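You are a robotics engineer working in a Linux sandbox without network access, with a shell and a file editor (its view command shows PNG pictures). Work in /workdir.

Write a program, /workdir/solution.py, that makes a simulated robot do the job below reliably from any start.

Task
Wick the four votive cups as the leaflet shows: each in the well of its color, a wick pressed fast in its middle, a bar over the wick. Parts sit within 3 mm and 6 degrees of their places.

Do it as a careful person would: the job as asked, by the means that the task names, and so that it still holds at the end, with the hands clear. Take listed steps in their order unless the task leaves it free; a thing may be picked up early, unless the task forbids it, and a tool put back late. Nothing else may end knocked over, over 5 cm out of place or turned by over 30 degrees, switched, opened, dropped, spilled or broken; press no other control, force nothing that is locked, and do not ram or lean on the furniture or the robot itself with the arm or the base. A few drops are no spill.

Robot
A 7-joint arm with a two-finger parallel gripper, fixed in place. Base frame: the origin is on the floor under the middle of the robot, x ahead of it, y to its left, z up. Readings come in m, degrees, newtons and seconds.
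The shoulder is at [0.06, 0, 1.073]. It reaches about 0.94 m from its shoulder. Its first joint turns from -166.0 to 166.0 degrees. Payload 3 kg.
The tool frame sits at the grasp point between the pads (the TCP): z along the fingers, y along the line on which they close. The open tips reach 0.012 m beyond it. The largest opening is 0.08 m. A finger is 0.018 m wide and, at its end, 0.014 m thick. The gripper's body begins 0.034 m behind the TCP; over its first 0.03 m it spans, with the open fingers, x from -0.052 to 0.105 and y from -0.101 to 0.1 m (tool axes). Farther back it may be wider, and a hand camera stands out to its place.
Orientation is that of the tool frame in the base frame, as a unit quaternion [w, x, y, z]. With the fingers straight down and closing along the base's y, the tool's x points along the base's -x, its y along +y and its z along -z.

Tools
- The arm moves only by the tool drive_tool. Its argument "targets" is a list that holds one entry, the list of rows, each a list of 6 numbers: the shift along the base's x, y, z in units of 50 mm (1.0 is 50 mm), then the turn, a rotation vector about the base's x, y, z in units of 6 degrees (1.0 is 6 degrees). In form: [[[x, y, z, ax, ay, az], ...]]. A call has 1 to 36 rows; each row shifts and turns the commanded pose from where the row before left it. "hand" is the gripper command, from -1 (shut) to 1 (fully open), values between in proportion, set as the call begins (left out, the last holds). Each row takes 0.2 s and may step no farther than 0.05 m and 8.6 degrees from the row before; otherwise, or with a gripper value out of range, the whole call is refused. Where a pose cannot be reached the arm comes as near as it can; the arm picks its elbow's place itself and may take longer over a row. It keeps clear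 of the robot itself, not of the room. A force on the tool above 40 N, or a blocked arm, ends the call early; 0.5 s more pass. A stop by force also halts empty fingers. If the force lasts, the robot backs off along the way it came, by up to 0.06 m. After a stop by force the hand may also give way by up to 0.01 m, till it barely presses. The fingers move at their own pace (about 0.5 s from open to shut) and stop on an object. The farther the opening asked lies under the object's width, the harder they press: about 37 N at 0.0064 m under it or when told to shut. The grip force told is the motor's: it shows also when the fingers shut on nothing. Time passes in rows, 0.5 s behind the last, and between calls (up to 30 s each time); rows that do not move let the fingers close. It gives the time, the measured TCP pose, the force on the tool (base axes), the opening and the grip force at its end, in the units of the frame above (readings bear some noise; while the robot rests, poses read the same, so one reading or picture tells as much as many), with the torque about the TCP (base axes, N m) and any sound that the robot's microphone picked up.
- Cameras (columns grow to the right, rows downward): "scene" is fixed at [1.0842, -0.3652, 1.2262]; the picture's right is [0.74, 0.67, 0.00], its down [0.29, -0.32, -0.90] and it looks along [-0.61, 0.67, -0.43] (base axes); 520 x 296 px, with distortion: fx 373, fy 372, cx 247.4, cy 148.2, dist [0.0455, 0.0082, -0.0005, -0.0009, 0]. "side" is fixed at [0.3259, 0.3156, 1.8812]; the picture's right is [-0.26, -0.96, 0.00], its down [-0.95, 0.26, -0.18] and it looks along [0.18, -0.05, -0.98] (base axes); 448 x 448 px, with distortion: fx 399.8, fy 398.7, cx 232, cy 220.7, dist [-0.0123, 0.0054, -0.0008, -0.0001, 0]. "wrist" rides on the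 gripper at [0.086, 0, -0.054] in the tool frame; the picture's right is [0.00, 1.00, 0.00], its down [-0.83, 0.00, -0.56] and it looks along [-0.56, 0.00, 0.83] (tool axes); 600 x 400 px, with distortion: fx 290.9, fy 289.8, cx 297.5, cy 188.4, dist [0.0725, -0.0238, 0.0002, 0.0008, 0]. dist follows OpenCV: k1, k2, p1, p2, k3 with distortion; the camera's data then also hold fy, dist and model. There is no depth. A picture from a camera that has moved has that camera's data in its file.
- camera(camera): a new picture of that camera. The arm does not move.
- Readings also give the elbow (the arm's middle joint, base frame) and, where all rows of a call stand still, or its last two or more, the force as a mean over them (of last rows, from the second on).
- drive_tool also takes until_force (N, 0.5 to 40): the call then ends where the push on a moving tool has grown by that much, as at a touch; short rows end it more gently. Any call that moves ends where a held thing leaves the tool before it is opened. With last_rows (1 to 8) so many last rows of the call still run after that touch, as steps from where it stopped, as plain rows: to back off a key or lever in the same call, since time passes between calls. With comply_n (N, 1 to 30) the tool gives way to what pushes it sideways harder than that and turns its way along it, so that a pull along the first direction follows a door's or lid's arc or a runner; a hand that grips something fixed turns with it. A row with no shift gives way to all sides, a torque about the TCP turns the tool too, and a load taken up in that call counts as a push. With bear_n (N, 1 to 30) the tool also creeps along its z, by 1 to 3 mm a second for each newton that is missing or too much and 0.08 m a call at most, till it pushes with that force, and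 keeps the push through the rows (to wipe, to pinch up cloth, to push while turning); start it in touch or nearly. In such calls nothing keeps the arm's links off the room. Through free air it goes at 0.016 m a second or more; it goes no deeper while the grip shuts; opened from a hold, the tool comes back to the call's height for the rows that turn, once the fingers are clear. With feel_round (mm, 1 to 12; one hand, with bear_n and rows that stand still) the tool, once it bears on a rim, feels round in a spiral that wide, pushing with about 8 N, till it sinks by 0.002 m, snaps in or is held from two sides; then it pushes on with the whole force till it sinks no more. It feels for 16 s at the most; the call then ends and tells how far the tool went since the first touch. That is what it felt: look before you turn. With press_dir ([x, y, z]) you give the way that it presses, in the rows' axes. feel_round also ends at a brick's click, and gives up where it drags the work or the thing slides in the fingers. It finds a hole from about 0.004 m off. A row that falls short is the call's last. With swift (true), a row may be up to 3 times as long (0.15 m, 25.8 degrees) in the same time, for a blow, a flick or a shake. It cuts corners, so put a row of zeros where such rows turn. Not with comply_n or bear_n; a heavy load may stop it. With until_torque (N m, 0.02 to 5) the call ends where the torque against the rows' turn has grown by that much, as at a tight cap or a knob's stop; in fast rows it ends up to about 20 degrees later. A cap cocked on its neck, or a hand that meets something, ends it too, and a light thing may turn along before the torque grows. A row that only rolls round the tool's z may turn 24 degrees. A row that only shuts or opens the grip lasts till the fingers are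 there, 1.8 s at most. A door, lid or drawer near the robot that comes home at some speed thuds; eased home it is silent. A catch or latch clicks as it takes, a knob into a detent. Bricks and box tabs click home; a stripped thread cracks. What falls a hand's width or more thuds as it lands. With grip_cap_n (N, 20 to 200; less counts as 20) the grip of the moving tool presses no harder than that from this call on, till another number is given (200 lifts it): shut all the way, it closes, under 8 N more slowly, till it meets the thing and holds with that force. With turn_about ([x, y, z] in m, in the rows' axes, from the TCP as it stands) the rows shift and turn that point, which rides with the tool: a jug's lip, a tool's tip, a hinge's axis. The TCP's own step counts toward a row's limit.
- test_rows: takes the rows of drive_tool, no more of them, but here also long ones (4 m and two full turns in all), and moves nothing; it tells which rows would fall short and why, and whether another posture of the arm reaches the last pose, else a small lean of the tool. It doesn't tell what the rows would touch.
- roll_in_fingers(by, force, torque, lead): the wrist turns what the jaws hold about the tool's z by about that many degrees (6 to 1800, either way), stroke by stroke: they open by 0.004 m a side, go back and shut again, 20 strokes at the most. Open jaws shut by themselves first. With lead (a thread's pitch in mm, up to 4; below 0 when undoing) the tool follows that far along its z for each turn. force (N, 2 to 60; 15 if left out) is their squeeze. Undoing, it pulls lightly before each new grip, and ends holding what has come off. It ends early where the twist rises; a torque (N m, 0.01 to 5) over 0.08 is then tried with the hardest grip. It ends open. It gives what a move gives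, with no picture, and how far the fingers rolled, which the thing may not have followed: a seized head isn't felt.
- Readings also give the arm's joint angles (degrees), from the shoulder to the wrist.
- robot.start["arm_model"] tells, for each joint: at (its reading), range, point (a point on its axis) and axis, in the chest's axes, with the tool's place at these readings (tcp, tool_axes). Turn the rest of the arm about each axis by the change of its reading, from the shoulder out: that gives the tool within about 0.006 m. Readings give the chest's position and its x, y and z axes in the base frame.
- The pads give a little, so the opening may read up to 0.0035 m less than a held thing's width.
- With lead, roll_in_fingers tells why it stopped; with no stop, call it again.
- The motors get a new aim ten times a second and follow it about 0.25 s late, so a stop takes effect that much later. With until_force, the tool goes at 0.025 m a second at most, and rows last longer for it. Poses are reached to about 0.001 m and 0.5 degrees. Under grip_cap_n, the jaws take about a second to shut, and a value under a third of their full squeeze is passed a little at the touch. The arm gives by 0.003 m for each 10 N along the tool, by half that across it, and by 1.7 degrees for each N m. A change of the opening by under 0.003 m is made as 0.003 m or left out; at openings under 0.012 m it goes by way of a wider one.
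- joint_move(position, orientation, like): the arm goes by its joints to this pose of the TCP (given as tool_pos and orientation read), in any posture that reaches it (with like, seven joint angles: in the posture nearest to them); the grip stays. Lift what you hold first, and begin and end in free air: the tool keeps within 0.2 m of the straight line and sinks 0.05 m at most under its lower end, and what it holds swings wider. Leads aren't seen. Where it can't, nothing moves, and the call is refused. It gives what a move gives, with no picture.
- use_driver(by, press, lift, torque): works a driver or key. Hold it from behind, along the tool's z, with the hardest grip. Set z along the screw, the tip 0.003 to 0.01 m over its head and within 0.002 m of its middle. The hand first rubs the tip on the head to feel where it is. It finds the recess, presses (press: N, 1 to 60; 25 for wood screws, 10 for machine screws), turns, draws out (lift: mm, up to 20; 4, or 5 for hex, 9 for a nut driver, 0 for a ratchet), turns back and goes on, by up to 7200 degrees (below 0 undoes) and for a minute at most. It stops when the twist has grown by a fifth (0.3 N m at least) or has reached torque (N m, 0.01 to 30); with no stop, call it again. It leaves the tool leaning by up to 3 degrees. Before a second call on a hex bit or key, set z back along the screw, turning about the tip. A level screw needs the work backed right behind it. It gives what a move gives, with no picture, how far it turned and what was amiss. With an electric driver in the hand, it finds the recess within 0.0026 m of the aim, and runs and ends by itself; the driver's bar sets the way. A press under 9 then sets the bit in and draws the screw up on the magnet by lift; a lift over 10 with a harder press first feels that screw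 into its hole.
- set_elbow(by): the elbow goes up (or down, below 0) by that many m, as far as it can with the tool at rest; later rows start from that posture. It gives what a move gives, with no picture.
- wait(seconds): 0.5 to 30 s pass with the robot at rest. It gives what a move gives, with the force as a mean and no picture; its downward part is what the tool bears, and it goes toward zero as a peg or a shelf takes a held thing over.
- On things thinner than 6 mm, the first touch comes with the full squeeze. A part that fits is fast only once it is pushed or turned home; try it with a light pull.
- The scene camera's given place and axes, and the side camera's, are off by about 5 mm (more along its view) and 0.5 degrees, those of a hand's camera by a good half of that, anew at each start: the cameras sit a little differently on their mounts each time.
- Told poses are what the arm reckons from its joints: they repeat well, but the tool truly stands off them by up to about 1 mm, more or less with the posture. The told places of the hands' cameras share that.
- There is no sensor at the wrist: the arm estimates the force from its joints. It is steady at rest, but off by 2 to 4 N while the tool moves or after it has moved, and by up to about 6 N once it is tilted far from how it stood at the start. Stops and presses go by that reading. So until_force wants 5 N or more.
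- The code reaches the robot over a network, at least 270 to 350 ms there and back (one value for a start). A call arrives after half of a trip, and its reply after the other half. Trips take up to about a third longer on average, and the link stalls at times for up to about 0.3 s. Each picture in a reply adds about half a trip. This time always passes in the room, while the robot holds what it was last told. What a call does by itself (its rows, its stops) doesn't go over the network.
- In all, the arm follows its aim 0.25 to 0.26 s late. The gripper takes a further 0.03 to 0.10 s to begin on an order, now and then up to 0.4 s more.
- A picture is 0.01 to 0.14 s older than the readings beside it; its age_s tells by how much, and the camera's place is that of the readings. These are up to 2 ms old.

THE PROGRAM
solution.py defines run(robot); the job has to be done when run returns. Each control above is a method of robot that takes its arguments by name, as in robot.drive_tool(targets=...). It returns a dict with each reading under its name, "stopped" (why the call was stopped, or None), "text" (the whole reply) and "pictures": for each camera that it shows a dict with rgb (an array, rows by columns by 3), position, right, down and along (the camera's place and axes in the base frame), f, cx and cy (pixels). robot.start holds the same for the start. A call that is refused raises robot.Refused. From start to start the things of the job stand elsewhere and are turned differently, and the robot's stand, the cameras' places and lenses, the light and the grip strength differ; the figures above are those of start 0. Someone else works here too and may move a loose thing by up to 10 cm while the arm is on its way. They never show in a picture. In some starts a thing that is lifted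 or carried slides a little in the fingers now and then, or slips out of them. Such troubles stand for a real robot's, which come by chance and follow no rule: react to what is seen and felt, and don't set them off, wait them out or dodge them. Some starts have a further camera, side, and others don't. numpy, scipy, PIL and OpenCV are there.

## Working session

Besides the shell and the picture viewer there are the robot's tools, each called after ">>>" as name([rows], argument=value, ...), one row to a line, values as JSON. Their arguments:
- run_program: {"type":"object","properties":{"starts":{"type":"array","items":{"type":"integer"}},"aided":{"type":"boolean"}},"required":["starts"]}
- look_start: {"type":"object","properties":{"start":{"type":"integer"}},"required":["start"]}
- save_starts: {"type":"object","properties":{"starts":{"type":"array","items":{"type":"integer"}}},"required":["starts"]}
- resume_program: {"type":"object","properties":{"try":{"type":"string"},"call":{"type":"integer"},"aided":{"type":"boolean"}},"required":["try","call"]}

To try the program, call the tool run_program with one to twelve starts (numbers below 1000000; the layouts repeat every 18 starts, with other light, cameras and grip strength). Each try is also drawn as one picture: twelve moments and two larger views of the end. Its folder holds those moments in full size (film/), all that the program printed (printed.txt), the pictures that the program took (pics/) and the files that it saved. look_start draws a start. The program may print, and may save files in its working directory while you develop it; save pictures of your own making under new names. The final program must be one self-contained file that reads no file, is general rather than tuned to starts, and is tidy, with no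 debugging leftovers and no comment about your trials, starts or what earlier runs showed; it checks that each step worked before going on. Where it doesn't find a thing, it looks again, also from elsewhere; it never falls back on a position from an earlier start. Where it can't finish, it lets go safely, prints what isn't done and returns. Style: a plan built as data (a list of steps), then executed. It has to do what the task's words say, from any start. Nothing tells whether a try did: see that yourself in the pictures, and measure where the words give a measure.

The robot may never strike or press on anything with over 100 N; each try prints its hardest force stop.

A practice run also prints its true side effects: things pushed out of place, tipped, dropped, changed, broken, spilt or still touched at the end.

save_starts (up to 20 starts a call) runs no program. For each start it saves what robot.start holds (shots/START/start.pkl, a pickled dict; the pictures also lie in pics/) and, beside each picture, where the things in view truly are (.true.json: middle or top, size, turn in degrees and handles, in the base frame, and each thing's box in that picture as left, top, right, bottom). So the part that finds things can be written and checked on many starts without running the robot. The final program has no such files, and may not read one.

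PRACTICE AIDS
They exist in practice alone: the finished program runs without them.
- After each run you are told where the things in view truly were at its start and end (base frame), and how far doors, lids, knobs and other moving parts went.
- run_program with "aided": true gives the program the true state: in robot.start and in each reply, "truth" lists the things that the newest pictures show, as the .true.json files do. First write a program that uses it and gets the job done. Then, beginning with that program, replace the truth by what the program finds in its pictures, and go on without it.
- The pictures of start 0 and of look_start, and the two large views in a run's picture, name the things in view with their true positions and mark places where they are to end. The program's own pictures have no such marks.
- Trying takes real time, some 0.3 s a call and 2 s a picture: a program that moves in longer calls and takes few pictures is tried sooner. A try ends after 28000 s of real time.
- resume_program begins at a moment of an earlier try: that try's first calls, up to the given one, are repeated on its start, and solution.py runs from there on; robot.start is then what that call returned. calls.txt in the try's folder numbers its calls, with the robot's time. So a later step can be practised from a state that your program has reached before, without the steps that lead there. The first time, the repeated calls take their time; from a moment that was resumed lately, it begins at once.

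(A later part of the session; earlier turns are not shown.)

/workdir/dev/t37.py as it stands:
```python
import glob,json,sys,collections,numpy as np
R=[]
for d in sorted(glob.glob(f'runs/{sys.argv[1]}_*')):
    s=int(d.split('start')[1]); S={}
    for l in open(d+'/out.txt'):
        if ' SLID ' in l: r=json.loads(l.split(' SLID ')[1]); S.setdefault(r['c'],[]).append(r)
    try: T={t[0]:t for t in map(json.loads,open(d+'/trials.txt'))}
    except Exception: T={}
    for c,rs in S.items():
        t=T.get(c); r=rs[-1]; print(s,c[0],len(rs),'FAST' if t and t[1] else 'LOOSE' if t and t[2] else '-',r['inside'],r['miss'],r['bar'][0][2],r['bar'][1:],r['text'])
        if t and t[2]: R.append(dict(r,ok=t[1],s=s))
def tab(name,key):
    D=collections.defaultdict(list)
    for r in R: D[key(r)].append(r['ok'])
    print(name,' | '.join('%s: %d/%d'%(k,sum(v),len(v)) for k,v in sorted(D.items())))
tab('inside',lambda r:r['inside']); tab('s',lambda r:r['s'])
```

```bash
cd /workdir; python3 dev/t37.py 060 | grep -v FAST; python3 dev/t37.py 060 | grep -c FAST; grep -l FAULT runs/060_*/out.txt; ls runs | tail -15; cat dev/build.sh
```

```text
257 b 1 LOOSE plain [0.17, -0.34] 0.806 [0, 0.2] []
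inside plain: 47/48
s 248: 4/4 | 251: 4/4 | 254: 4/4 | 256: 4/4 | 257: 3/4 | 258: 4/4 | 259: 4/4 | 260: 4/4 | 261: 4/4 | 262: 4/4 | 263: 4/4 | 264: 4/4
47
059_start253
059_start254
059_start255
060_start248
060_start251
060_start254
060_start256
060_start257
060_start258
060_start259
060_start260
060_start261
060_start262
060_start263
060_start264
#!/bin/sh
cd /workdir; cat src/a_vision.py src/b_job.py > sol.py
if [ "$1" = final ]; then cp sol.py solution.py; else cat sol.py src/z_debug.py $2 > solution.py; fi
python3 -c "import ast;ast.parse(open('/workdir/solution.py').read())"
```

```bash
cd /workdir; cat dev/judge.py dev/exp16.py dev/noaskew.py; cat dev/t37.py; ls runs/060_start257; cat runs/060_start257/out.txt | head -150
```

```text
# ---- after the job: log the true end state, then tip every cup to see whether its wick is fast
import random
_rnd=random.Random(); _V={}
def _tn(name,p):
    ts=sorted((t for t in _S['truth'] if name in t['name']),key=lambda t:apart(t['centre'],p)); return ts[0] if ts else None
_cr=Arm.creep
def _creep(self,n):
    if n>PULL_HEIGHT and _V.get('quick'): p=self.push; self.drive([(n*0.001*UP,np.zeros(3))],rest=2); r=self.push-p
    else: r=_cr(self,n)
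    _V.setdefault('F',[]).append(round(r,1)); return r
Arm.creep=_creep
_pp=Job.press_and_pull
def _pp2(self,c,depth,v):
    _V.update(quick=VARY and _rnd.random()<0.4,F=[]); w0=_tn('wick',self.arm.place); r=_pp(self,c,depth,v); cu=_tn(c,self.arm.place); w=_tn('wick',self.arm.place)
    _log('PULL',_json.dumps(dict(c=c,depth=depth,seen=r,z=cu['foot_top_z'][0],wz=w['foot_top_z'][0],tilt=w0['tilt'],hand=np.round(self.arm.axes[2,:2]*57.3,2).tolist(),op=self.arm.opening,**_V))); return r
Job.press_and_pull=_pp2; VARY=True
_ci=Job.close_in
def _ci2(self,m,t):
    r=_ci(self,m,t); _log('miss',np.round(m@self.arm.axes*1000,2)[:2],r); return r
Job.close_in=_ci2
_lg=Job.let_go
def _lg2(self,c):
    if self.held.kind=='bar': self.look(); _log('BAR SEATED',c,self.arm.reading['force'])
    _lg(self,c)
Job.let_go=_lg2
def tip(j,a,c):
    j.hover(c,0.885); w=level(j.well(c)); wk=_tn('wick',w); b=_tn('bar',w); cu=_tn('cup',w); end=[cu['name'],cu['centre'],cu['tilt'],wk['centre'],wk['tilt'],b['centre'],b['tilt']]
    a.shift(w+0.85*UP-a.place,0.02,opening=0.072); a.shift(w+0.805*UP-a.place,0.01); a.grip(0); a.shift(0.02*UP,0.005); a.rise(0.95); j.placed[c].clear()
    az=azimuth(j.plate.pose)-75; s=stance_at(around(0.45,az,1.05),az+90); a.follow(j.route(s)+sweep(s,stance_at(s,az+90,-108))); j.look()
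    cu=_tn(c,a.place); wk=_tn('wick',a.place); held=a.opening>0.04
    ok=bool(cu and wk and abs(cu['tilt']-wk['tilt'])<2 and abs(np.linalg.norm(np.subtract(cu['centre'],wk['centre']))-0.0175)<0.002)
    r=[c,ok,held,cu and [cu['tilt'],cu['centre']],wk and [wk['tilt'],wk['centre']],end]; a.follow(sweep(a.stance,s),0.08); return r
_J=[]; _ji=Job.__init__
def _init(self,r): _ji(self,r); _J.append(self)
Job.__init__=_init
_job=_run
def _run(robot):
    _job(robot); j=_J[0]; out=open('trials.txt','w'); _log('JOB END')
    for c in COLOURS:
        if len(j.placed[c])==3:
            try: out.write(_json.dumps(tip(j,j.arm,c))+'\n'); out.flush()
            except Setback as e: print('judge',e); j.break_off()


# ---- bench: log every slide; one bar is let go askew on purpose (needs dev/judge.py before it)
VARY=False; _CAP[0]=1500
_ASKEW=[_rnd.randint(1,4)]; _NB=[0]; _M=[np.zeros(3)]
_ci3=Job.close_in
def _ci4(self,m,t): _M[0]=m; return _ci3(self,m,t)
Job.close_in=_ci4
def _lg3(self,c):
    bar=self.held.kind=='bar'
    if bar:
        _NB[0]+=1; askew=_NB[0] in _ASKEW
        if askew: self.arm.drive([(np.zeros(3),UP*_rnd.choice([-11,11]))])
    _lg(self,c)
    if bar:
        self.look(); b=_tn('bar',self.arm.place)
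        _log('SLID',_json.dumps(dict(c=c,inside='askew' if askew else 'again' if _NB[0]-1 in _ASKEW else 'plain',n=_S['n'],miss=np.round(_M[0]@self.arm.axes*1000,2)[:2].tolist(),bar=[b['centre'],b['tilt'],round(float(wrap(b['yaw']-self.plate.pose[3]-90,0,180)),1)],text=[])))
Job.let_go=_lg3

_ASKEW[:]=[-5]
import glob,json,sys,collections,numpy as np
R=[]
for d in sorted(glob.glob(f'runs/{sys.argv[1]}_*')):
    s=int(d.split('start')[1]); S={}
    for l in open(d+'/out.txt'):
        if ' SLID ' in l: r=json.loads(l.split(' SLID ')[1]); S.setdefault(r['c'],[]).append(r)
    try: T={t[0]:t for t in map(json.loads,open(d+'/trials.txt'))}
    except Exception: T={}
    for c,rs in S.items():
        t=T.get(c); r=rs[-1]; print(s,c[0],len(rs),'FAST' if t and t[1] else 'LOOSE' if t and t[2] else '-',r['inside'],r['miss'],r['bar'][0][2],r['bar'][1:],r['text'])
        if t and t[2]: R.append(dict(r,ok=t[1],s=s))
def tab(name,key):
    D=collections.defaultdict(list)
    for r in R: D[key(r)].append(r['ok'])
    print(name,' | '.join('%s: %d/%d'%(k,sum(v),len(v)) for k,v in sorted(D.items())))
tab('inside',lambda r:r['inside']); tab('s',lambda r:r['s'])
aim.json
calls.txt
film
film.png
log.json
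mount.json
out.txt
pics
printed.txt
solution.py
trials.txt
   0.0 #0 > survey
  41.9 #20   m plate q0.91 d [-0.1 -0.8  1.8  0.1  0.3 -0. ] tool [-141.3   33.   264.6] err [-2.3 -4.   1.8] tilt 0
  41.9 #20   m plate q0.92 d [ 1.8 -0.3  2.   0.   0.1  0.1] tool  err [-0.5 -3.6  2. ] tilt 0
  41.9 #20   m plate q0.91 d [ 3.7  0.6  2.  -0.   0.   0.2] tool  err [ 1.4 -2.6  2. ] tilt 0
  41.9 #20   m plate q0.92 d [ 2.9 -0.1  2.2 -0.  -0.2  0.3] tool  err [ 0.6 -3.3  2.2] tilt 0
  41.9 #20   m plate q0.84 d [-2.5 -0.4  1.4  0.  -0.2 -0.1] tool  err [-4.7 -3.6  1.4] tilt 0
  41.9 #20   m plate q0.95 d [ 6.   7.6  1.3  0.2 -0.   0.6] tool [-15.    0.4 176.4] err [3.7 4.4 1.3] tilt 0
  41.9 #20   m plate q0.94 d [6.9 0.7 1.7 0.1 0.2 0.3] tool [-52.  -42.3 163.2] err [ 4.7 -2.5  1.7] tilt 0
  41.9 #20   m plate q0.91 d [-0.6 -0.3  1.6  0.1  0.1  0. ] tool [-95.4  -0.1 146.6] err [-2.8 -3.5  1.6] tilt 0
  41.9 #20   m plate q0.93 d [-2.2  7.6  1.7  0.2  0.2  0.2] tool [-57.   46.5 160.7] err [-4.4  4.3  1.7] tilt 0
  41.9 #20   calibrate 9 ([-0.0032  0.0031  0.0028 -0.234   0.1363  0.3554],[   0.1658    0.5887    0.76   -165.3596    0.        0.    ],0.8749)
  41.9 #20   stock + <cup red [-0.0855  0.5448  0.792   0.    ] l0 p0 s0.98 m0> <cup green [-0.1238  0.7303  0.792   0.    ] l0 p0 s0.73 m0> <wick  [0.3095 0.7228 0.74   0.    ] l0 p0 s0.85 m0> <bar  [  0.4685   0.5533   0.754  114.    ] l0 p0 s0.86 m0> <bar  [  0.5189   0.4591   0.754  110.    ] l0 p0 s0.92 m0> <bar  [ 0.4154  0.5015  0.754  90.    ] l0 p0 s0.90 m0> -
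  41.9 #20   stock + <cup blue [-0.3021  0.5214  0.792   0.    ] l0 p0 s0.97 m0> <cup white [-0.2399  0.6338  0.792   0.    ] l0 p0 s0.81 m0> -
  41.9 #20   stock + <wick  [0.4095 0.6419 0.74   0.    ] l0 p0 s0.81 m0> <wick  [0.4574 0.6559 0.74   0.    ] l0 p0 s0.81 m0> <wick  [0.4081 0.6791 0.74   0.    ] l0 p0 s0.71 m0> <bar  [  0.4746   0.7641   0.754  124.    ] l0 p0 s0.88 m0> -
  41.9 #20   > search ((wick,None)) [0.1544 0.5459 0.932 ]
  61.6 #28 > seat_cup white
  61.6 #28   > approach <cup white [-0.2385  0.6341  0.792   0.    ] l0 p0 s0.96 m0> <g 120+0 t0+0 h(0, 0, -0.012) w0.056>
  67.2 #30     m cup q0.94 d [-0.5  0.2 -0.   0.   0.1  0. ] tool [ 1.   1.5 87.8] err [-0.1  0.7 -0. ] tilt 0
  70.0 #32     m cup q0.87 d [ 0.3  0.  -0.1  0.   0.1  0.1] tool [ 0.7 -0.  22.9] err [ 0.2  0.7 -0.1] tilt 0
  75.2 #35     m cup q0.70 d [ 0.  -0.1 -0.2  0.  -0.   0.1] tool [  0.7   0.  -12. ] err [ 0.2  0.7 -0.2] tilt 0
  75.2 #35   < approach -> True
  78.8 #37   = pick_up <cup white [-0.2398  0.6337  0.792   0.    ] l0 p0 s0.96 m0> <g 120+0 t0+0 h(0, 0, -0.012) w0.056> -> True
  88.1 #40   m plate q0.87 d [-0.9 -0.3  0.2  0.2  0.   0. ] tool  err [-0.1  0.4  0.2] tilt 0
  90.5 #41   > line_up  0.0002
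  90.5 #42     m held cup q0.85 d [ 1.2 -0.   0.3  0.  -0.4  0.6] tool [  0.8  -1.3 -12.3] err [ 0.4  1.2 -0.2] tilt 0
  90.5 #42     m plate q0.75 d [0.1 0.3 0.3 0.  0.  0. ] tool  err [0.1 0.7 0.5] tilt 0
  90.5 #42     miss [-0.24 -0.16] True
  90.5 #42   < line_up -> [ 0.2934  0.6102  0.8268  0.     -0.3532  0.5942]
  97.3 #45   > check_seat cup white
  99.7 #47     m plate q0.88 d [ 0.1 -0.2 -0.1 -0.   0.   0. ] tool  err [0.2 0.5 0.4] tilt 0
  99.7 #47     m cup q0.88 d [ 0.   0.1 -0.4  0.   0.5  0.3] tool [ 0.7  0.3 81.2] err [ 0.   1.  -0.4] tilt 0
  99.7 #47   < check_seat -> ()
  99.7 #47 > seat_cup green
  99.7 #47   > approach <cup green [-0.1259  0.7299  0.792   0.    ] l0 p0 s0.89 m0> <g 90+0 t0+0 h(0, 0, -0.012) w0.056>
 104.3 #49     m cup q0.88 d [-0.   0.2  0.   0.   0.1 -0. ] tool [ 0.4 -0.9 89. ] err [-0.1  0.6  0. ] tilt 0
 107.1 #51     m cup q0.88 d [ 0.2  0.1 -0.   0.   0.1  0.1] tool [ 0.3 -0.7 22.7] err [ 0.1  0.8 -0. ] tilt 0
 112.3 #54     m cup q0.67 d [ 0.  -0.2 -0.   0.   0.1  0.1] tool [ -0.3  -1.1 -12.1] err [ 0.1  0.6 -0. ] tilt 0
 112.3 #54   < approach -> True
 115.9 #56   = pick_up <cup green [-0.1249  0.7296  0.792   0.    ] l0 p0 s0.89 m0> <g 90+0 t0+0 h(0, 0, -0.012) w0.056> -> True
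 123.2 #59   m plate q0.84 d [-0.   0.3  0.1  0.   0.   0. ] tool [-11.3  43.  103.7] err [0.2 0.8 0.5] tilt 0
 125.5 #60   > line_up  0.0002
 125.5 #61     m held cup q0.78 d [ 0.5  1.  -0.1  0.  -0.2 -0.2] tool [ -0.4  -1.  -11.9] err [ 0.   1.5 -1. ] tilt 0
 125.5 #61     m plate q0.82 d [0.2 0.1 0.1 0.  0.  0. ] tool [-11.2  42.6  54.2] err [0.4 0.9 0.6] tilt 0
 127.3 #62     miss [0.98 0.45] False
 127.3 #63     m held cup q0.80 d [ 0.4  1.3  0.1  0.  -0.2 -0.2] tool [ -0.4  -1.  -12. ] err [-0.2  1.4 -0.4] tilt 0
 127.3 #63     m plate q0.78 d [-0.3 -0.1  0.1  0.   0.   0. ] tool [-12.1  42.4  53.7] err [0.1 0.8 0.7] tilt 0
 127.3 #63     miss [0.02 0.25] True
 127.3 #63   < line_up -> [ 0.2098  0.5884  0.8266  0.     -0.1705 -0.17  ]
 133.9 #66   > check_seat cup green
 136.3 #68     m plate q0.86 d [-0.4 -0.2 -0.1 -0.   0.   0. ] tool [-10.9  42.8 124.8] err [-0.3  0.6  0.6] tilt 0
 136.3 #68     m cup q0.91 d [ 0.5  0.4 -0.6  0.   0.4 -0.1] tool [ 0.8 -0.7 81.8] err [-0.1  1.5 -0.6] tilt 0
 136.3 #68   < check_seat -> ()
 136.3 #68 > seat_cup blue
 136.3 #68   > approach <cup blue [-0.3006  0.5206  0.792   0.    ] l0 p0 s0.98 m0> <g 120+0 t0+0 h(0, 0, -0.012) w0.056>
 141.3 #70     m cup q0.84 d [-0.6  0.1 -0.2  0.   0.  -0.1] tool [ 0.7  0.8 88.4] err [-0.4  1.3 -0.2] tilt 0
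 144.2 #72     m cup q0.83 d [ 0.1 -0.1 -0.1  0.   0.   0.1] tool [-0.   0.4 23. ] err [-0.3  1.2 -0.1] tilt 0
 149.4 #75     m cup q0.63 d [ 0.3  0.3 -0.   0.  -0.   0.2] tool [  0.1  -0.8 -11.3] err [-0.1  1.4 -0. ] tilt 0
 149.4 #75   < approach -> True
 153.0 #77   = pick_up <cup blue [-0.3011  0.5204  0.792   0.    ] l0 p0 s0.98 m0> <g 120+0 t0+0 h(0, 0, -0.012) w0.056> -> True
 161.5 #80   m plate q0.89 d [-0.1  0.4 -0.1 -0.   0.   0. ] tool [-11.3 -43.7 104.3] err [-0.4  1.   0.5] tilt 0
 163.8 #81   > line_up  0.0002
 163.8 #82     m held cup q0.83 d [ 0.2  1.  -0.9  0.  -0.6  0.1] tool [ -0.2  -1.  -11. ] err [ 0.3  1.1 -0.1] tilt 0
 163.8 #82     m plate q0.81 d [0.3 0.1 0.2 0.  0.  0. ] tool [-11.6 -44.1  54.2] err [-0.   1.1  0.7] tilt 0
 163.8 #82     miss [ 0.14 -0.26] True
 163.8 #82   < line_up -> [ 0.1263  0.5671  0.8259  0.     -0.5645  0.0966]
 170.7 #85   > check_seat cup blue
 173.1 #87     m plate q0.89 d [-0.1 -0.3 -0.3 -0.   0.   0. ] tool [-10.9 -43.2 124.6] err [-0.2  0.8  0.3] tilt 0
 173.1 #87     m cup q0.91 d [-0.2  0.5 -0.2  0.  -0.  -0. ] tool [ 0.6 -0.1 81.2] err [ 0.2  0.7 -0.2] tilt 0
 173.1 #87   < check_seat -> ()
 173.1 #87 > seat_cup red
 173.1 #87   > approach <cup red [-0.085   0.5437  0.792   0.    ] l0 p0 s0.98 m0> <g 100+0 t0+0 h(0, 0, -0.012) w0.056>
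 176.5 #89     m cup q0.84 d [-0.2  0.3 -0.1  0.   0.  -0. ] tool [ 0.3 -0.  88.2] err [-0.4  0.9 -0.1] tilt 0
 179.3 #91     m cup q0.79 d [ 0.1  0.5 -0.2  0.   0.   0.1] tool [ 0.  -0.5 23.5] err [-0.3  1.4 -0.2] tilt 0
 184.4 #94     m cup q0.63 d [ 0.1 -0.4  0.1  0.   0.   0.1] tool [  1.2  -0.2 -11.7] err [-0.2  1.   0.1] tilt 0
 184.4 #94   < approach -> True
 188.0 #96   = pick_up <cup red [-0.0852  0.544   0.792   0.    ] l0 p0 s0.98 m0> <g 100+0 t0+0 h(0, 0, -0.012) w0.056> -> True
 193.7 #99   m plate q0.71 d [ 0.   0.5 -0.2  0.   0.   0. ] tool  err [-0.1  1.3  0.2] tilt 0
 196.1 #100   > line_up  0.0002
 196.1 #101     m held cup q0.80 d [ 0.7 -0.4 -0.5  0.  -0.   0.2] tool [  1.1  -1.1 -11.3] err [-0.1  1.  -0.4] tilt 0
 196.1 #101     m plate q0.40 d [ 0.2  0.2 -0.   0.   0.   0. ] tool  err [0.1 1.5 0.1] tilt 0
 196.1 #101     miss [0.19 0.62] True
 196.1 #101   < line_up -> [ 0.0439  0.545   0.8256  0.     -0.0055  0.1539]
 202.9 #104   > check_seat cup red
 205.3 #106     m plate q0.92 d [ 0.1 -0.1 -0.1  0.   0.   0. ] tool  err [-0.   1.2  0. ] tilt 0
 205.3 #106     m cup q0.87 d [ 0.5 -0.  -0.6  0.   0.2 -0.1] tool [ 0.7 -0.7 82.5] err [-0.1  0.6 -0.6] tilt 0
 205.3 #106   < check_seat -> ()
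 205.3 #106 > fix_wick white
 205.3 #106   > approach <wick  [0.3105 0.7211 0.74   0.    ] l0 p0 s0.86 m0> <g 70+0 t0+0 h(0, 0, 0.067) w0.0024>
 209.2 #108     m wick q0.92 d [1.  0.1 0.  0.  0.2 0.5] tool [  0.2   0.5 166.3] err [0.6 0.2 0. ] tilt 0
 212.2 #110     m wick q0.74 d [-0.4  0.5  0.   0.  -0.1 -0.3] tool [ -0.3  -0.9 102.2] err [0.2 0.7 0. ] tilt 0
 217.3 #113     m wick q0.86 d [ 0.5 -0.2  0.   0.   0.1  0. ] tool [ 0.9 -1.2 68. ] err [0.7 0.5 0. ] tilt 0
 217.3 #113   < approach -> True
 220.9 #115   = pick_up <wick  [0.3097 0.7225 0.74   0.    ] l0 p0 s0.87 m0> <g 70+0 t0+0 h(0, 0, 0.067) w0.0024> -> True
 223.9 #117   m plate q0.90 d [-0.1 -0.7  0.1 -0.   0.   0. ] tool  err [-0.2  0.5  0.2] tilt 0
 223.9 #117   > line_up  0.0002
 223.9 #118     m wick q0.71 d [ 0.3  0.1 -2.2  0.   0.   0. ] tool [ 1.2 -0.9 68.8] err [-0.2  1.2 -1. ] tilt 0
 223.9 #118     m rim q0.87 d [ 0.4 -0.1  0.   0.   0.   0. ] tool [ 2.5  0.3 85.8] err [-0.   0.8  0. ] tilt 0
 226.2 #119     miss [1.22 1.14] False
 226.2 #120     m wick q0.62 d [ 0.9 -0.4  1.3  0.  -0.  -0.1] tool [ 1.8 -1.  65.7] err [0.1 0.6 2.2] tilt 0
 226.2 #120     m rim q0.92 d [ 0.4 -0.2  0.   0.  -0.  -0. ] tool [ 1.7 -0.9 85.8] err [-0.   0.7  0. ] tilt 0
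 226.2 #120     miss [-0.09  0.04] True
 226.2 #120   < line_up -> [ 0.2931  0.6096  0.8242  0.     -0.0007 -0.0616]
 234.7 #124   > make_fast white
 236.9 #126     m plate q0.90 d [ 0.3 -0.1  0.   0.   0.   0. ] tool  err [0.1 0.4 0.2] tilt 0
 241.6 #130     > wick_offset white (,)
 241.6 #130       m rim q0.93 d [ 0.3 -0.  -0.1  0.  -0.1  0. ] tool [ 0.8 40.5 68.3] err [ 0.1  0.8 -0.1] tilt 0
 241.6 #130       m rim q0.93 d [ 0.5 -0.2 -0.   0.  -0.1 -0. ] tool [  0.9 -41.   68.1] err [ 0.4  0.6 -0. ] tilt 0
 241.6 #130     < wick_offset -> [-0.0003 -0.0005  0.    ]
 243.8 #132     m rim q0.88 d [ 0.3  0.1  0.   0.  -0.   0. ] tool [ 0.1 -0.3 56.4] err [0.1 0.9 0. ] tilt 0
 251.3 #136     m rim q0.82 d [ 0.3  0.  -0.1  0.  -0.   0.1] tool [ 0.5 -1.5 36.8] err [ 0.2  0.8 -0.1] tilt 0
 251.3 #138     m rim q0.86 d [ 0.5  0.1 -0.1  0.  -0.1  0. ] tool [ 0.5 -1.5 40.8] err [ 0.4  1.  -0.1] tilt 0
 253.6 #139     miss [-0.59 -0.73] False
 253.6 #140     m rim q0.81 d [ 0.5 -0.3 -0.   0.  -0.   0.1] tool [ 1.3 -0.2 40.8] err [ 0.4  0.5 -0. ] tilt 0
 255.3 #141     miss [0.73 0.96] False
 255.3 #142     m rim q0.86 d [ 0.4 -0.1 -0.1  0.  -0.   0.1] tool [ 0.6 -1.4 40.9] err [ 0.3  0.8 -0.1] tilt 0
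 257.0 #143     miss [-0.07 -0.7 ] False
 257.0 #144     m rim q0.88 d [ 0.2  0.  -0.   0.  -0.   0. ] tool [ 0.2 -0.4 41. ] err [ 0.1  0.8 -0. ] tilt 0
 258.8 #145     miss [-0.61  0.78] False
 258.8 #146     m rim q0.83 d [ 0.4 -0.1 -0.   0.  -0.   0.1] tool [ 1.5 -1.2 40.9] err [ 0.3  0.7 -0. ] tilt 0
 260.6 #147     miss [ 0.79 -0.64] False
 260.6 #148     m rim q0.85 d [ 0.2 -0.2 -0.2  0.  -0.   0.1] tool [ 0.8 -0.9 40.8] err [ 0.1  0.6 -0.2] tilt 0
 260.6 #148     miss [0.21 0.21] True
 269.3 #153     m rim q0.82 d [ 0.3  0.  -0.1  0.  -0.   0.1] tool [ 0.5 -1.5 36.8] err [ 0.2  0.8 -0.1] tilt 0
 269.3 #154     PULL {"c": "white", "depth": 1, "seen": true, "z": 0.755, "wz": 0.761, "tilt": 0, "hand": [0.07, 0.09], "op": 0.0013, "F": [0.5, -0.3, -0.1, 2.8, -4.1], "quick": false}
 273.5 #156   < make_fast -> True
 273.5 #156 > fix_wick green
 273.5 #156   > approach <wick  [0.4549 0.6557 0.74   0.    ] l0 p0 s0.81 m0> <g 10+0 t0+0 h(0, 0, 0.067) w0.0024>
 278.2 #158     m wick q0.61 d [ 0.8  0.1 -0.   0.   0.   0. ] tool [ -2.9  -0.6 167.4] err [ 0.3 -0.6 -0. ] tilt 0
 281.1 #160     m wick q0.78 d [-1.4  1.  -0.   0.  -0.1  0. ] tool [  1.1   1.2 102. ] err [-1.1  0.4 -0. ] tilt 0
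 286.3 #163     m wick q0.83 d [ 0.1 -0.3  0.   0.   0.1  0. ] tool [ 0.1 -1.2 67.4] err [-1.   0.1  0. ] tilt 0
 286.3 #163   < approach -> True
 289.9 #165   = pick_up <wick  [0.455  0.6561 0.74   0.    ] l0 p0 s0.85 m0> <g 10+0 t0+0 h(0, 0, 0.067) w0.0024> -> True
 297.6 #168   m plate q0.91 d [-0.4 -0.   0.1 -0.   0.   0. ] tool [-11.7  43.9 129.1] err [-0.3  0.4  0.2] tilt 0
 297.6 #168   > line_up  0.0002
 297.6 #169     m wick q0.70 d [ 0.7  1.   0.6  0.   0.  -0.1] tool [-0.1 -0.9 66.4] err [0.7 0.8 1.1] tilt 1
 297.6 #169     m rim q0.94 d [ 0.7  0.1  0.   0.  -0.  -0. ] tool [ 0.6  0.  85.5] err [0.1 0.9 0. ] tilt 0
 300.0 #170     miss [0.76 0.91] False
 300.0 #171     m wick q0.71 d [ 0.6  1.1 -0.   0.   0.  -0. ] tool [-0.4 -0.9 67.2] err [0.6 1.  0.6] tilt 1
 300.0 #171     m rim q0.92 d [ 0.7  0.1  0.1  0.  -0.  -0. ] tool [-0.4 -0.2 85.7] err [0.1 0.9 0.1] tilt 0
 300.0 #171     miss [0.06 0.59] True
 300.0 #171   < line_up -> [ 0.2106  0.588   0.8226  0.      0.0013 -0.0489]
 308.3 #175   > make_fast green
 310.5 #177     m plate q0.92 d [ 0.   0.5 -0.1 -0.   0.   0. ] tool [-11.7  43.3 124.5] err [-0.2  0.8  0.2] tilt 0
 315.1 #181     > wick_offset green (,)
 315.1 #181       m rim q0.93 d [ 0.8 -0.2 -0.1  0.  -0.  -0. ] tool [ 0.8 39.2 68.8] err [ 0.1  1.1 -0.1] tilt 0
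 315.1 #181       m rim q0.87 d [ 0.7 -0.1  0.1  0.  -0.  -0. ] tool [  0.9 -40.4  68.2] err [0.1 1.1 0.1] tilt 0
 315.1 #181     < wick_offset -> [-0.0002  0.0004  0.    ]
 317.2 #183     m rim q0.93 d [ 0.7  0.1 -0.2  0.  -0.1 -0. ] tool [ 1.  -0.6 56.3] err [ 0.1  1.3 -0.2] tilt 0
 324.6 #187     m rim q0.85 d [ 0.7 -0.1 -0.   0.  -0.  -0. ] tool [ 1.2 -0.7 36.3] err [ 0.1  1.1 -0. ] tilt 0
 324.6 #189     m rim q0.90 d [ 1.  -0.1 -0.   0.  -0.   0. ] tool [ 1.3 -0.8 39.8] err [ 0.4  1.1 -0. ] tilt 0
```

```bash
cd /workdir; wc -l src/*.py
```

```text
  652 src/a_vision.py
 1096 src/b_job.py
   89 src/z_debug.py
 1837 total
```

```bash
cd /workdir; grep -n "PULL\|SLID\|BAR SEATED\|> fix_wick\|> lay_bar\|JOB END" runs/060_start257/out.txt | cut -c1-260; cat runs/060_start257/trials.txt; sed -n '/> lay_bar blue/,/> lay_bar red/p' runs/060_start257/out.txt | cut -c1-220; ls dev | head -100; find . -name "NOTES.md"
```

```text
87: 205.3 #106 > fix_wick white
124: 269.3 #154     PULL {"c": "white", "depth": 1, "seen": true, "z": 0.755, "wz": 0.761, "tilt": 0, "hand": [0.07, 0.09], "op": 0.0013, "F": [0.5, -0.3, -0.1, 2.8, -4.1], "quick": false}
126: 273.5 #156 > fix_wick green
159: 339.1 #201     PULL {"c": "green", "depth": 1, "seen": true, "z": 0.755, "wz": 0.762, "tilt": 1, "hand": [0.18, -0.14], "op": 0.0013, "F": [-0.2, -0.4, 0.1, 2.0, -3.1], "quick": false}
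161: 343.4 #203 > fix_wick blue
192: 405.2 #246     PULL {"c": "blue", "depth": 1, "seen": false, "z": 0.752, "wz": 0.762, "tilt": 0, "hand": [-0.18, 0.14], "op": 0.0013, "F": [1.3, 0.5, 0.3, 2.0, -3.3], "quick": false}
194: 413.9 #252     PULL {"c": "blue", "depth": 1, "seen": false, "z": 0.752, "wz": 0.762, "tilt": 0, "hand": [-0.18, 0.14], "op": 0.0013, "F": [-0.6, -0.7, 0.8, 2.4, -2.0], "quick": false}
196: 424.3 #259     PULL {"c": "blue", "depth": 2, "seen": false, "z": 0.752, "wz": 0.76, "tilt": 0, "hand": [-0.18, 0.14], "op": 0.0013, "F": [0.2, 0.4, -0.7, 2.0, 2.8, -5.9], "quick": false}
209: 454.0 #281     PULL {"c": "blue", "depth": 1, "seen": false, "z": 0.752, "wz": 0.762, "tilt": 0, "hand": [0.11, -0.23], "op": 0.0013, "F": [0.2, 0.1, 1.3, 2.0, -3.6], "quick": false}
211: 462.7 #287     PULL {"c": "blue", "depth": 1, "seen": false, "z": 0.752, "wz": 0.762, "tilt": 0, "hand": [0.11, -0.23], "op": 0.0013, "F": [0.8, 0.6, 1.0, 1.8, -3.9], "quick": false}
213: 473.0 #294     PULL {"c": "blue", "depth": 2, "seen": true, "z": 0.756, "wz": 0.762, "tilt": 0, "hand": [0.11, -0.23], "op": 0.0013, "F": [0.3, 0.0, 0.1, 2.5, 2.6, -6.6], "quick": false}
215: 477.0 #296 > fix_wick red
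248: 542.9 #341     PULL {"c": "red", "depth": 1, "seen": false, "z": 0.752, "wz": 0.762, "tilt": 1, "hand": [-0.16, -0.02], "op": 0.0013, "F": [0.3, 0.1, -0.2, 2.7, -2.8], "quick": false}
250: 551.6 #347     PULL {"c": "red", "depth": 1, "seen": true, "z": 0.756, "wz": 0.762, "tilt": 1, "hand": [-0.16, -0.02], "op": 0.0013, "F": [-0.1, 0.5, 1.1, 1.9, -3.1], "quick": false}
252: 555.8 #349 > lay_bar white
272: 592.4 #373   SLID {"c": "white", "inside": "plain", "n": 373, "miss": [-0.02, -0.29], "bar": [[0.292, 0.609, 0.806], 0, 0.2], "text": []}
281: 601.6 #380 > lay_bar green
301: 637.2 #404   SLID {"c": "green", "inside": "plain", "n": 404, "miss": [-0.16, 0.32], "bar": [[0.209, 0.588, 0.806], 0, 0.2], "text": []}
310: 646.5 #411 > lay_bar blue
336: 699.2 #442   SLID {"c": "blue", "inside": "plain", "n": 442, "miss": [0.17, -0.34], "bar": [[0.127, 0.566, 0.806], 0, 0.2], "text": []}
345: 708.3 #449 > lay_bar red
373: 784.5 #486   SLID {"c": "red", "inside": "plain", "n": 486, "miss": [-0.29, 0.19], "bar": [[0.044, 0.543, 0.806], 0, 0.2], "text": []}
382: 793.5 #493 > lay_bar red
395: 803.6 #501 > lay_bar blue
408: 813.7 #509 > lay_bar green
421: 823.9 #517 > lay_bar white
435: 838.9 #527 JOB END
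["white", true, true, [107, [0.51, 0.004, 1.06]], [107, [0.508, 0.021, 1.055]], ["white votive cup", [0.293, 0.609, 0.778], 0, [0.292, 0.608, 0.795], 0, [0.292, 0.609, 0.806], 0]]
["green", true, true, [108, [0.509, 0.012, 1.056]], [108, [0.507, 0.029, 1.05]], ["green votive cup", [0.21, 0.588, 0.778], 0, [0.209, 0.588, 0.795], 0, [0.209, 0.588, 0.806], 0]]
["blue", false, true, [108, [0.51, 0.012, 1.056]], [110, [0.508, 0.034, 1.047]], ["blue votive cup", [0.126, 0.566, 0.778], 0, [0.127, 0.565, 0.796], 0, [0.127, 0.566, 0.806], 0]]
["red", true, true, [108, [0.509, 0.013, 1.057]], [108, [0.507, 0.029, 1.053]], ["red votive cup", [0.044, 0.544, 0.778], 0, [0.044, 0.543, 0.795], 0, [0.044, 0.543, 0.806], 0]]
 646.5 #411 > lay_bar blue
 646.5 #411   > approach <bar  [  0.4674   0.5543   0.754  114.    ] l0 p0 s0.95 m0> <g 0+0 t0+0 h(0, 0, 0.0055) w0.016>
 650.9 #413     m bar q0.98 d [-0.3  0.1 -0.  -0.3  0.   0. ] tool [  0.5  -0.8 105.5] err [-0.1  0.4 -0. ] tilt 0
 653.7 #415     m bar q0.20 d [ 0.5  0.2 -0.  -0.1  0.   0. ] tool [ 1.1 -1.  40.7] err [45.4 81.6 -0. ] tilt 0
 656.3 #416   < approach -> False
 656.3 #416   > approach <bar  [  0.4679   0.5544   0.754  113.7464] l0 p0 s0.95 m0> <g 0+0 t0+0 h(0, 0, 0.0055) w0.016>
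 659.0 #418     m bar q0.13 d [-0.9  0.4  0.  -1.   0.   0. ] tool [  0.    0.4 105.4] err [44.  81.8  0. ] tilt 0
 659.0 #418   < approach -> False
 659.0 #418   > search ((bar,None)) [  0.4679   0.5544   0.754  113.7464   0.       0.    ]
 663.6 #420     stock + <bar  [  0.4227   0.4731   0.754  114.    ] l0 p0 s0.94 m0> - <bar  [  0.4679   0.5544   0.754  113.7464] l0 p0 s0.95 m3>
 663.6 #420   > approach <bar  [  0.4227   0.4731   0.754  114.    ] l0 p0 s0.94 m0> <g 0+0 t0+0 h(0, 0, 0.0055) w0.016>
 668.7 #422     m bar q0.99 d [-0.2  0.1 -0.   0.   0.   0. ] tool [ -0.5  -0.3 105.3] err [-0.4  0.3 -0. ] tilt 0
 671.5 #424     m bar q0.96 d [-0.1  0.5 -0.   0.1  0.   0. ] tool [ 1.  -0.5 41.2] err [-0.5  0.8 -0. ] tilt 0
 676.9 #427     m bar q0.95 d [ 0.   0.3 -0.  -0.1  0.   0. ] tool [ 0.  -0.6  4.7] err [-0.5  1.2 -0. ] tilt 0
 676.9 #427   < approach -> True
 680.5 #429   = pick_up <bar  [  0.4225   0.4742   0.754  114.0855] l0 p0 s0.96 m0> <g 0+0 t0+0 h(0, 0, 0.0055) w0.016> -> True
 687.4 #432   m plate q0.93 d [ 0.   0.2 -0.1  0.   0.   0. ] tool [-11.2 -43.3 124.1] err [-0.1  0.9  0.2] tilt 0
 692.0 #436   > wick_offset blue (,)
 692.0 #436     m rim q0.91 d [-0.2  0.4 -0.   0.  -0.   0. ] tool [ 0.1 39.3 68.8] err [ 0.3  0.8 -0. ] tilt 0
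 692.0 #436     m rim q0.86 d [ 0.1  0.3 -0.1  0.  -0.1  0. ] tool [  1.1 -40.1  67.7] err [ 0.5  0.7 -0.1] tilt 0
 692.0 #436   < wick_offset -> [ 0.0006 -0.0003  0.    ]
 695.4 #438   > line_up 
 695.4 #439     m bar q0.99 d [ 0.8  0.1  1.2 -0.1  0.2  0.3] tool [ 0.7 -1.   4.4] err [ 0.8  0.2 -0.1] tilt 0
 695.4 #439     m rim q0.94 d [ 0.1  0.2 -0.1  0.  -0.  -0. ] tool [ 0.4 -0.8 53.4] err [ 0.5  0.5 -0.1] tilt 0
 695.4 #439     miss [ 0.17 -0.34] True
 695.4 #439   < line_up -> [  0.1268   0.5662   0.8529 104.7864   0.1511   0.2697]
 699.2 #442   SLID {"c": "blue", "inside": "plain", "n": 442, "miss": [0.17, -0.34], "bar": [[0.127, 0.566, 0.806], 0, 0.2], "text": []}
 701.8 #443   > check_seat bar blue
 703.8 #445     m plate q0.93 d [-0.2  0.1  0.   0.   0.   0. ] tool [-11.  -43.4 125. ] err [-0.2  1.   0.2] tilt 0
 708.3 #449     m bar q0.95 d [ 0.8  0.3  0.1  0.  -0.2 -0.1] tool [ 0.9 38.8 59.3] err [0.1 0.7 0.1] tilt 0
 708.3 #449   < check_seat -> (,)
 708.3 #449   > wick_offset blue (,)
 708.3 #449     m rim q0.87 d [0.3 0.2 0.1 0.  0.  0. ] tool [ 0.8 39.3 68.3] err [0.6 0.6 0.1] tilt 0
 708.3 #449     m rim q0.92 d [ 0.1 -0.1  0.1  0.   0.   0. ] tool [  0.4 -40.2  68.2] err [0.4 0.3 0.1] tilt 0
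 708.3 #449   < wick_offset -> [ 0.0006 -0.      0.    ]
 708.3 #449 > lay_bar red
 803.6 #501 > lay_bar blue
 803.6 #501   > check_seat bar blue
 806.4 #503     m plate q0.92 d [-0.2 -0.2  0.   0.   0.   0. ] tool [-10.9 -42.9 125.3] err [-0.4  1.1 -0.1] tilt 0
 811.1 #507     m bar q0.93 d [ 0.8  0.2  0.3  0.  -0.  -0.1] tool [ 1.  38.6 58.4] err [-0.   0.6  0.3] tilt 0
 811.1 #507   < check_seat -> (,)
 811.1 #507   > wick_offset blue (,)
 811.1 #507     m rim q0.89 d [0.3 0.  0.1 0.  0.  0. ] tool [ 1.  39.2 67.5] err [0.4 0.5 0.1] tilt 0
 811.1 #507     m rim q0.95 d [0.1 0.1 0.1 0.  0.  0. ] tool [  0.  -40.5  68.1] err [0.2 0.5 0.1] tilt 0
 811.1 #507   < wick_offset -> [ 0.0005 -0.      0.    ]
 811.1 #507 > check_seat cup blue
 813.7 #509   m plate q0.91 d [ 0.3  0.1  0.  -0.   0.   0. ] tool [-10.7 -43.3 125.7] err [-0.   1.1 -0.1] tilt 0
 813.7 #509   m cup q0.87 d [ 0.3  0.1 -0.1  0.   0.3  0.2] tool [ 1.3 -0.6 81.6] err [ 0.7  0.7 -0.1] tilt 0
 813.7 #509 < check_seat -> ()
 813.7 #509 > lay_bar green
 813.7 #509   > check_seat bar green
 816.5 #511     m plate q0.90 d [-0.2 -0.4  0.3  0.   0.   0. ] tool [-11.6  43.2 124.8] err [-0.2  0.8  0.2] tilt 0
 821.3 #515     m bar q0.94 d [ 0.1  0.8  0.3  0.1 -0.3 -0.3] tool [ 0.1 39.1 58.7] err [0.5 1.  0.3] tilt 0
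 821.3 #515   < check_seat -> (,)
 821.3 #515   > wick_offset green (,)
 821.3 #515     m rim q0.89 d [ 0.2  0.3 -0.   0.  -0.  -0. ] tool [ 0.7 39.1 68.1] err [-0.3  0.5 -0. ] tilt 0
 821.3 #515     m rim q0.92 d [0.3 0.  0.1 0.  0.  0. ] tool [  0.5 -40.9  67.9] err [-0.3  0.2  0.1] tilt 0
 821.3 #515   < wick_offset -> [0.0002 0.0001 0.    ]
 821.3 #515 > check_seat cup green
 823.9 #517   m plate q0.94 d [-0.1 -0.3 -0.  -0.   0.   0. ] tool [-11.2  43.4 125.1] err [-0.3  0.4  0.2] tilt 0
 823.9 #517   m cup q0.91 d [ 0.5  0.4 -0.   0.   0.3  0.1] tool [ 0.5 -0.2 81.3] err [-0.1  0.2 -0. ] tilt 0
 823.9 #517 < check_seat -> ()
 823.9 #517 > lay_bar white
 823.9 #517   > check_seat bar white
 826.8 #519     m plate q0.83 d [ 0.3 -0.3 -0.1  0.   0.   0. ] tool  err [0.  0.1 0.1] tilt 0
 831.5 #523     m bar q0.90 d [-0.6 -0.1  0.   0.5 -0.3 -0.1] tool [-0.2 40.8 58.6] err [0.2 0.5 0. ] tilt 0
 831.5 #523   < check_seat -> (,)
 831.5 #523   > wick_offset white (,)
 831.5 #523     m rim q0.90 d [ 0.  -0.6  0.2  0.   0.   0. ] tool [ 0.5 40.4 67.4] err [-0.2 -0.   0.2] tilt 0
 831.5 #523     m rim q0.94 d [-0.3 -0.3 -0.   0.  -0.   0. ] tool [  1.8 -39.1  68.3] err [-0.5  0.3 -0. ] tilt 0
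 831.5 #523   < wick_offset -> [-0.0002 -0.0002  0.    ]
 831.5 #523 > check_seat cup white
 834.1 #525   m plate q0.86 d [-0.1  0.5  0.1 -0.1  0.   0. ] tool  err [-0.   0.6  0.2] tilt 0
 834.1 #525   m cup q0.86 d [-0.4 -0.4 -0.2  0.   0.9  0.1] tool [ 1.  -0.3 81.1] err [-0.7  0.5 -0.2] tilt 0
 834.1 #525 < check_seat -> ()
 838.9 #527 PRINT All four cups are wicked.
 838.9 #527 JOB END
 841.8 #529 m plate q0.85 d [ 0.1 -0.2  0.   0.   0.   0. ] tool  err [0.1 0.4 0.3] tilt 0
 864.7 #537 STOP None ['heard: thud, thud'] [0.5083, 0.0369, 1.0511] [-1.6, 0.3, 0.4] 0.0799 [1.5, -15.5, 3.1, 138.7, 0.9, 56.8, -91.2]
 869.9 #539 m plate q0.89 d [-0.4  0.1 -0.2 -0.   0.   0. ] tool [-11.2  42.6 125. ] err [-0.3  0.5  0.1] tilt 0
 893.8 #548 STOP None ['heard: thud, thud, thud, thud'] [0.5081, 0.0389, 1.0511] [1.0, -0.7, -0.4] 0.0799 [2.4, -15.5, 2.5, 138.7, 0.6, 56.7, -90.2]
 899.0 #550 m plate q0.85 d [ 0.1  0.3 -0.1  0.   0.   0. ] tool [-10.9 -45.  124.4] err [-0.1  0.8 -0. ] tilt 0
 922.8 #559 STOP None ['heard: crash, thud, thud, thud'] [0.509, 0.0393, 1.0514] [0.7, 1.2, -0.1] 0.0799 [-0.1, -15.3, 5.1, 138.5, 1.1, 56.9, -91.1]
 928.3 #561 m plate q0.88 d [ 0.1  0.5 -0.2 -0.   0.   0. ] tool  err [ 0.   1.3 -0.2] tilt 0
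 952.5 #570 STOP None ['heard: crash, thud'] [0.5082, 0.0391, 1.051] [0.4, 1.4, 1.5] 0.0799 [-1.8, -15.4, 6.5, 138.5, 1.9, 57.0, -91.4]
 952.5 #570 end
NOTES.md
a.png
a_vision_v1.py
a_vision_v10.py
a_vision_v11.py
a_vision_v2.py
a_vision_v3.py
a_vision_v4.py
a_vision_v5.py
a_vision_v7.py
a_vision_v8.py
a_vision_v9.py
aided.py
at.py
b.png
b_job_v1.py
b_job_v10.py
b_job_v11.py
b_job_v2.py
b_job_v3.py
b_job_v4.py
b_job_v5.py
b_job_v6.py
b_job_v7.py
b_job_v8.py
b_job_v9.py
base.py
build.sh
collect.py
crop.py
dl.sh
dl2.py
drop.py
drop2.py
drop3.py
ds.py
edit10.py
edit11.py
edit12.py
edit13.py
edit14.py
edit15.py
edit8.py
edit9.py
exp.py
exp10.py
exp11.py
exp12.py
exp13.py
exp14.py
exp15.py
exp16.py
exp2.py
exp3.py
exp4.py
exp5.py
exp6.py
exp7.py
exp8.py
exp9.py
fk.py
gentle.py
head.py
judge.py
layouts.pkl
m.py
m_scene.png
m_side.png
m_wrist.png
mont.py
mounts.pkl
noaskew.py
o.png
plan.py
probe.py
show.py
stat.py
t1.py
t10.py
t11.py
t12.py
t13.py
t14.py
t15.py
t16.py
t17.py
t18.py
t19.py
t2.py
t20.py
t21.py
t22.py
t23.py
t24.py
t25.py
t26.py
t27.py
t28.py
t29.py
t3.py
./dev/NOTES.md
```

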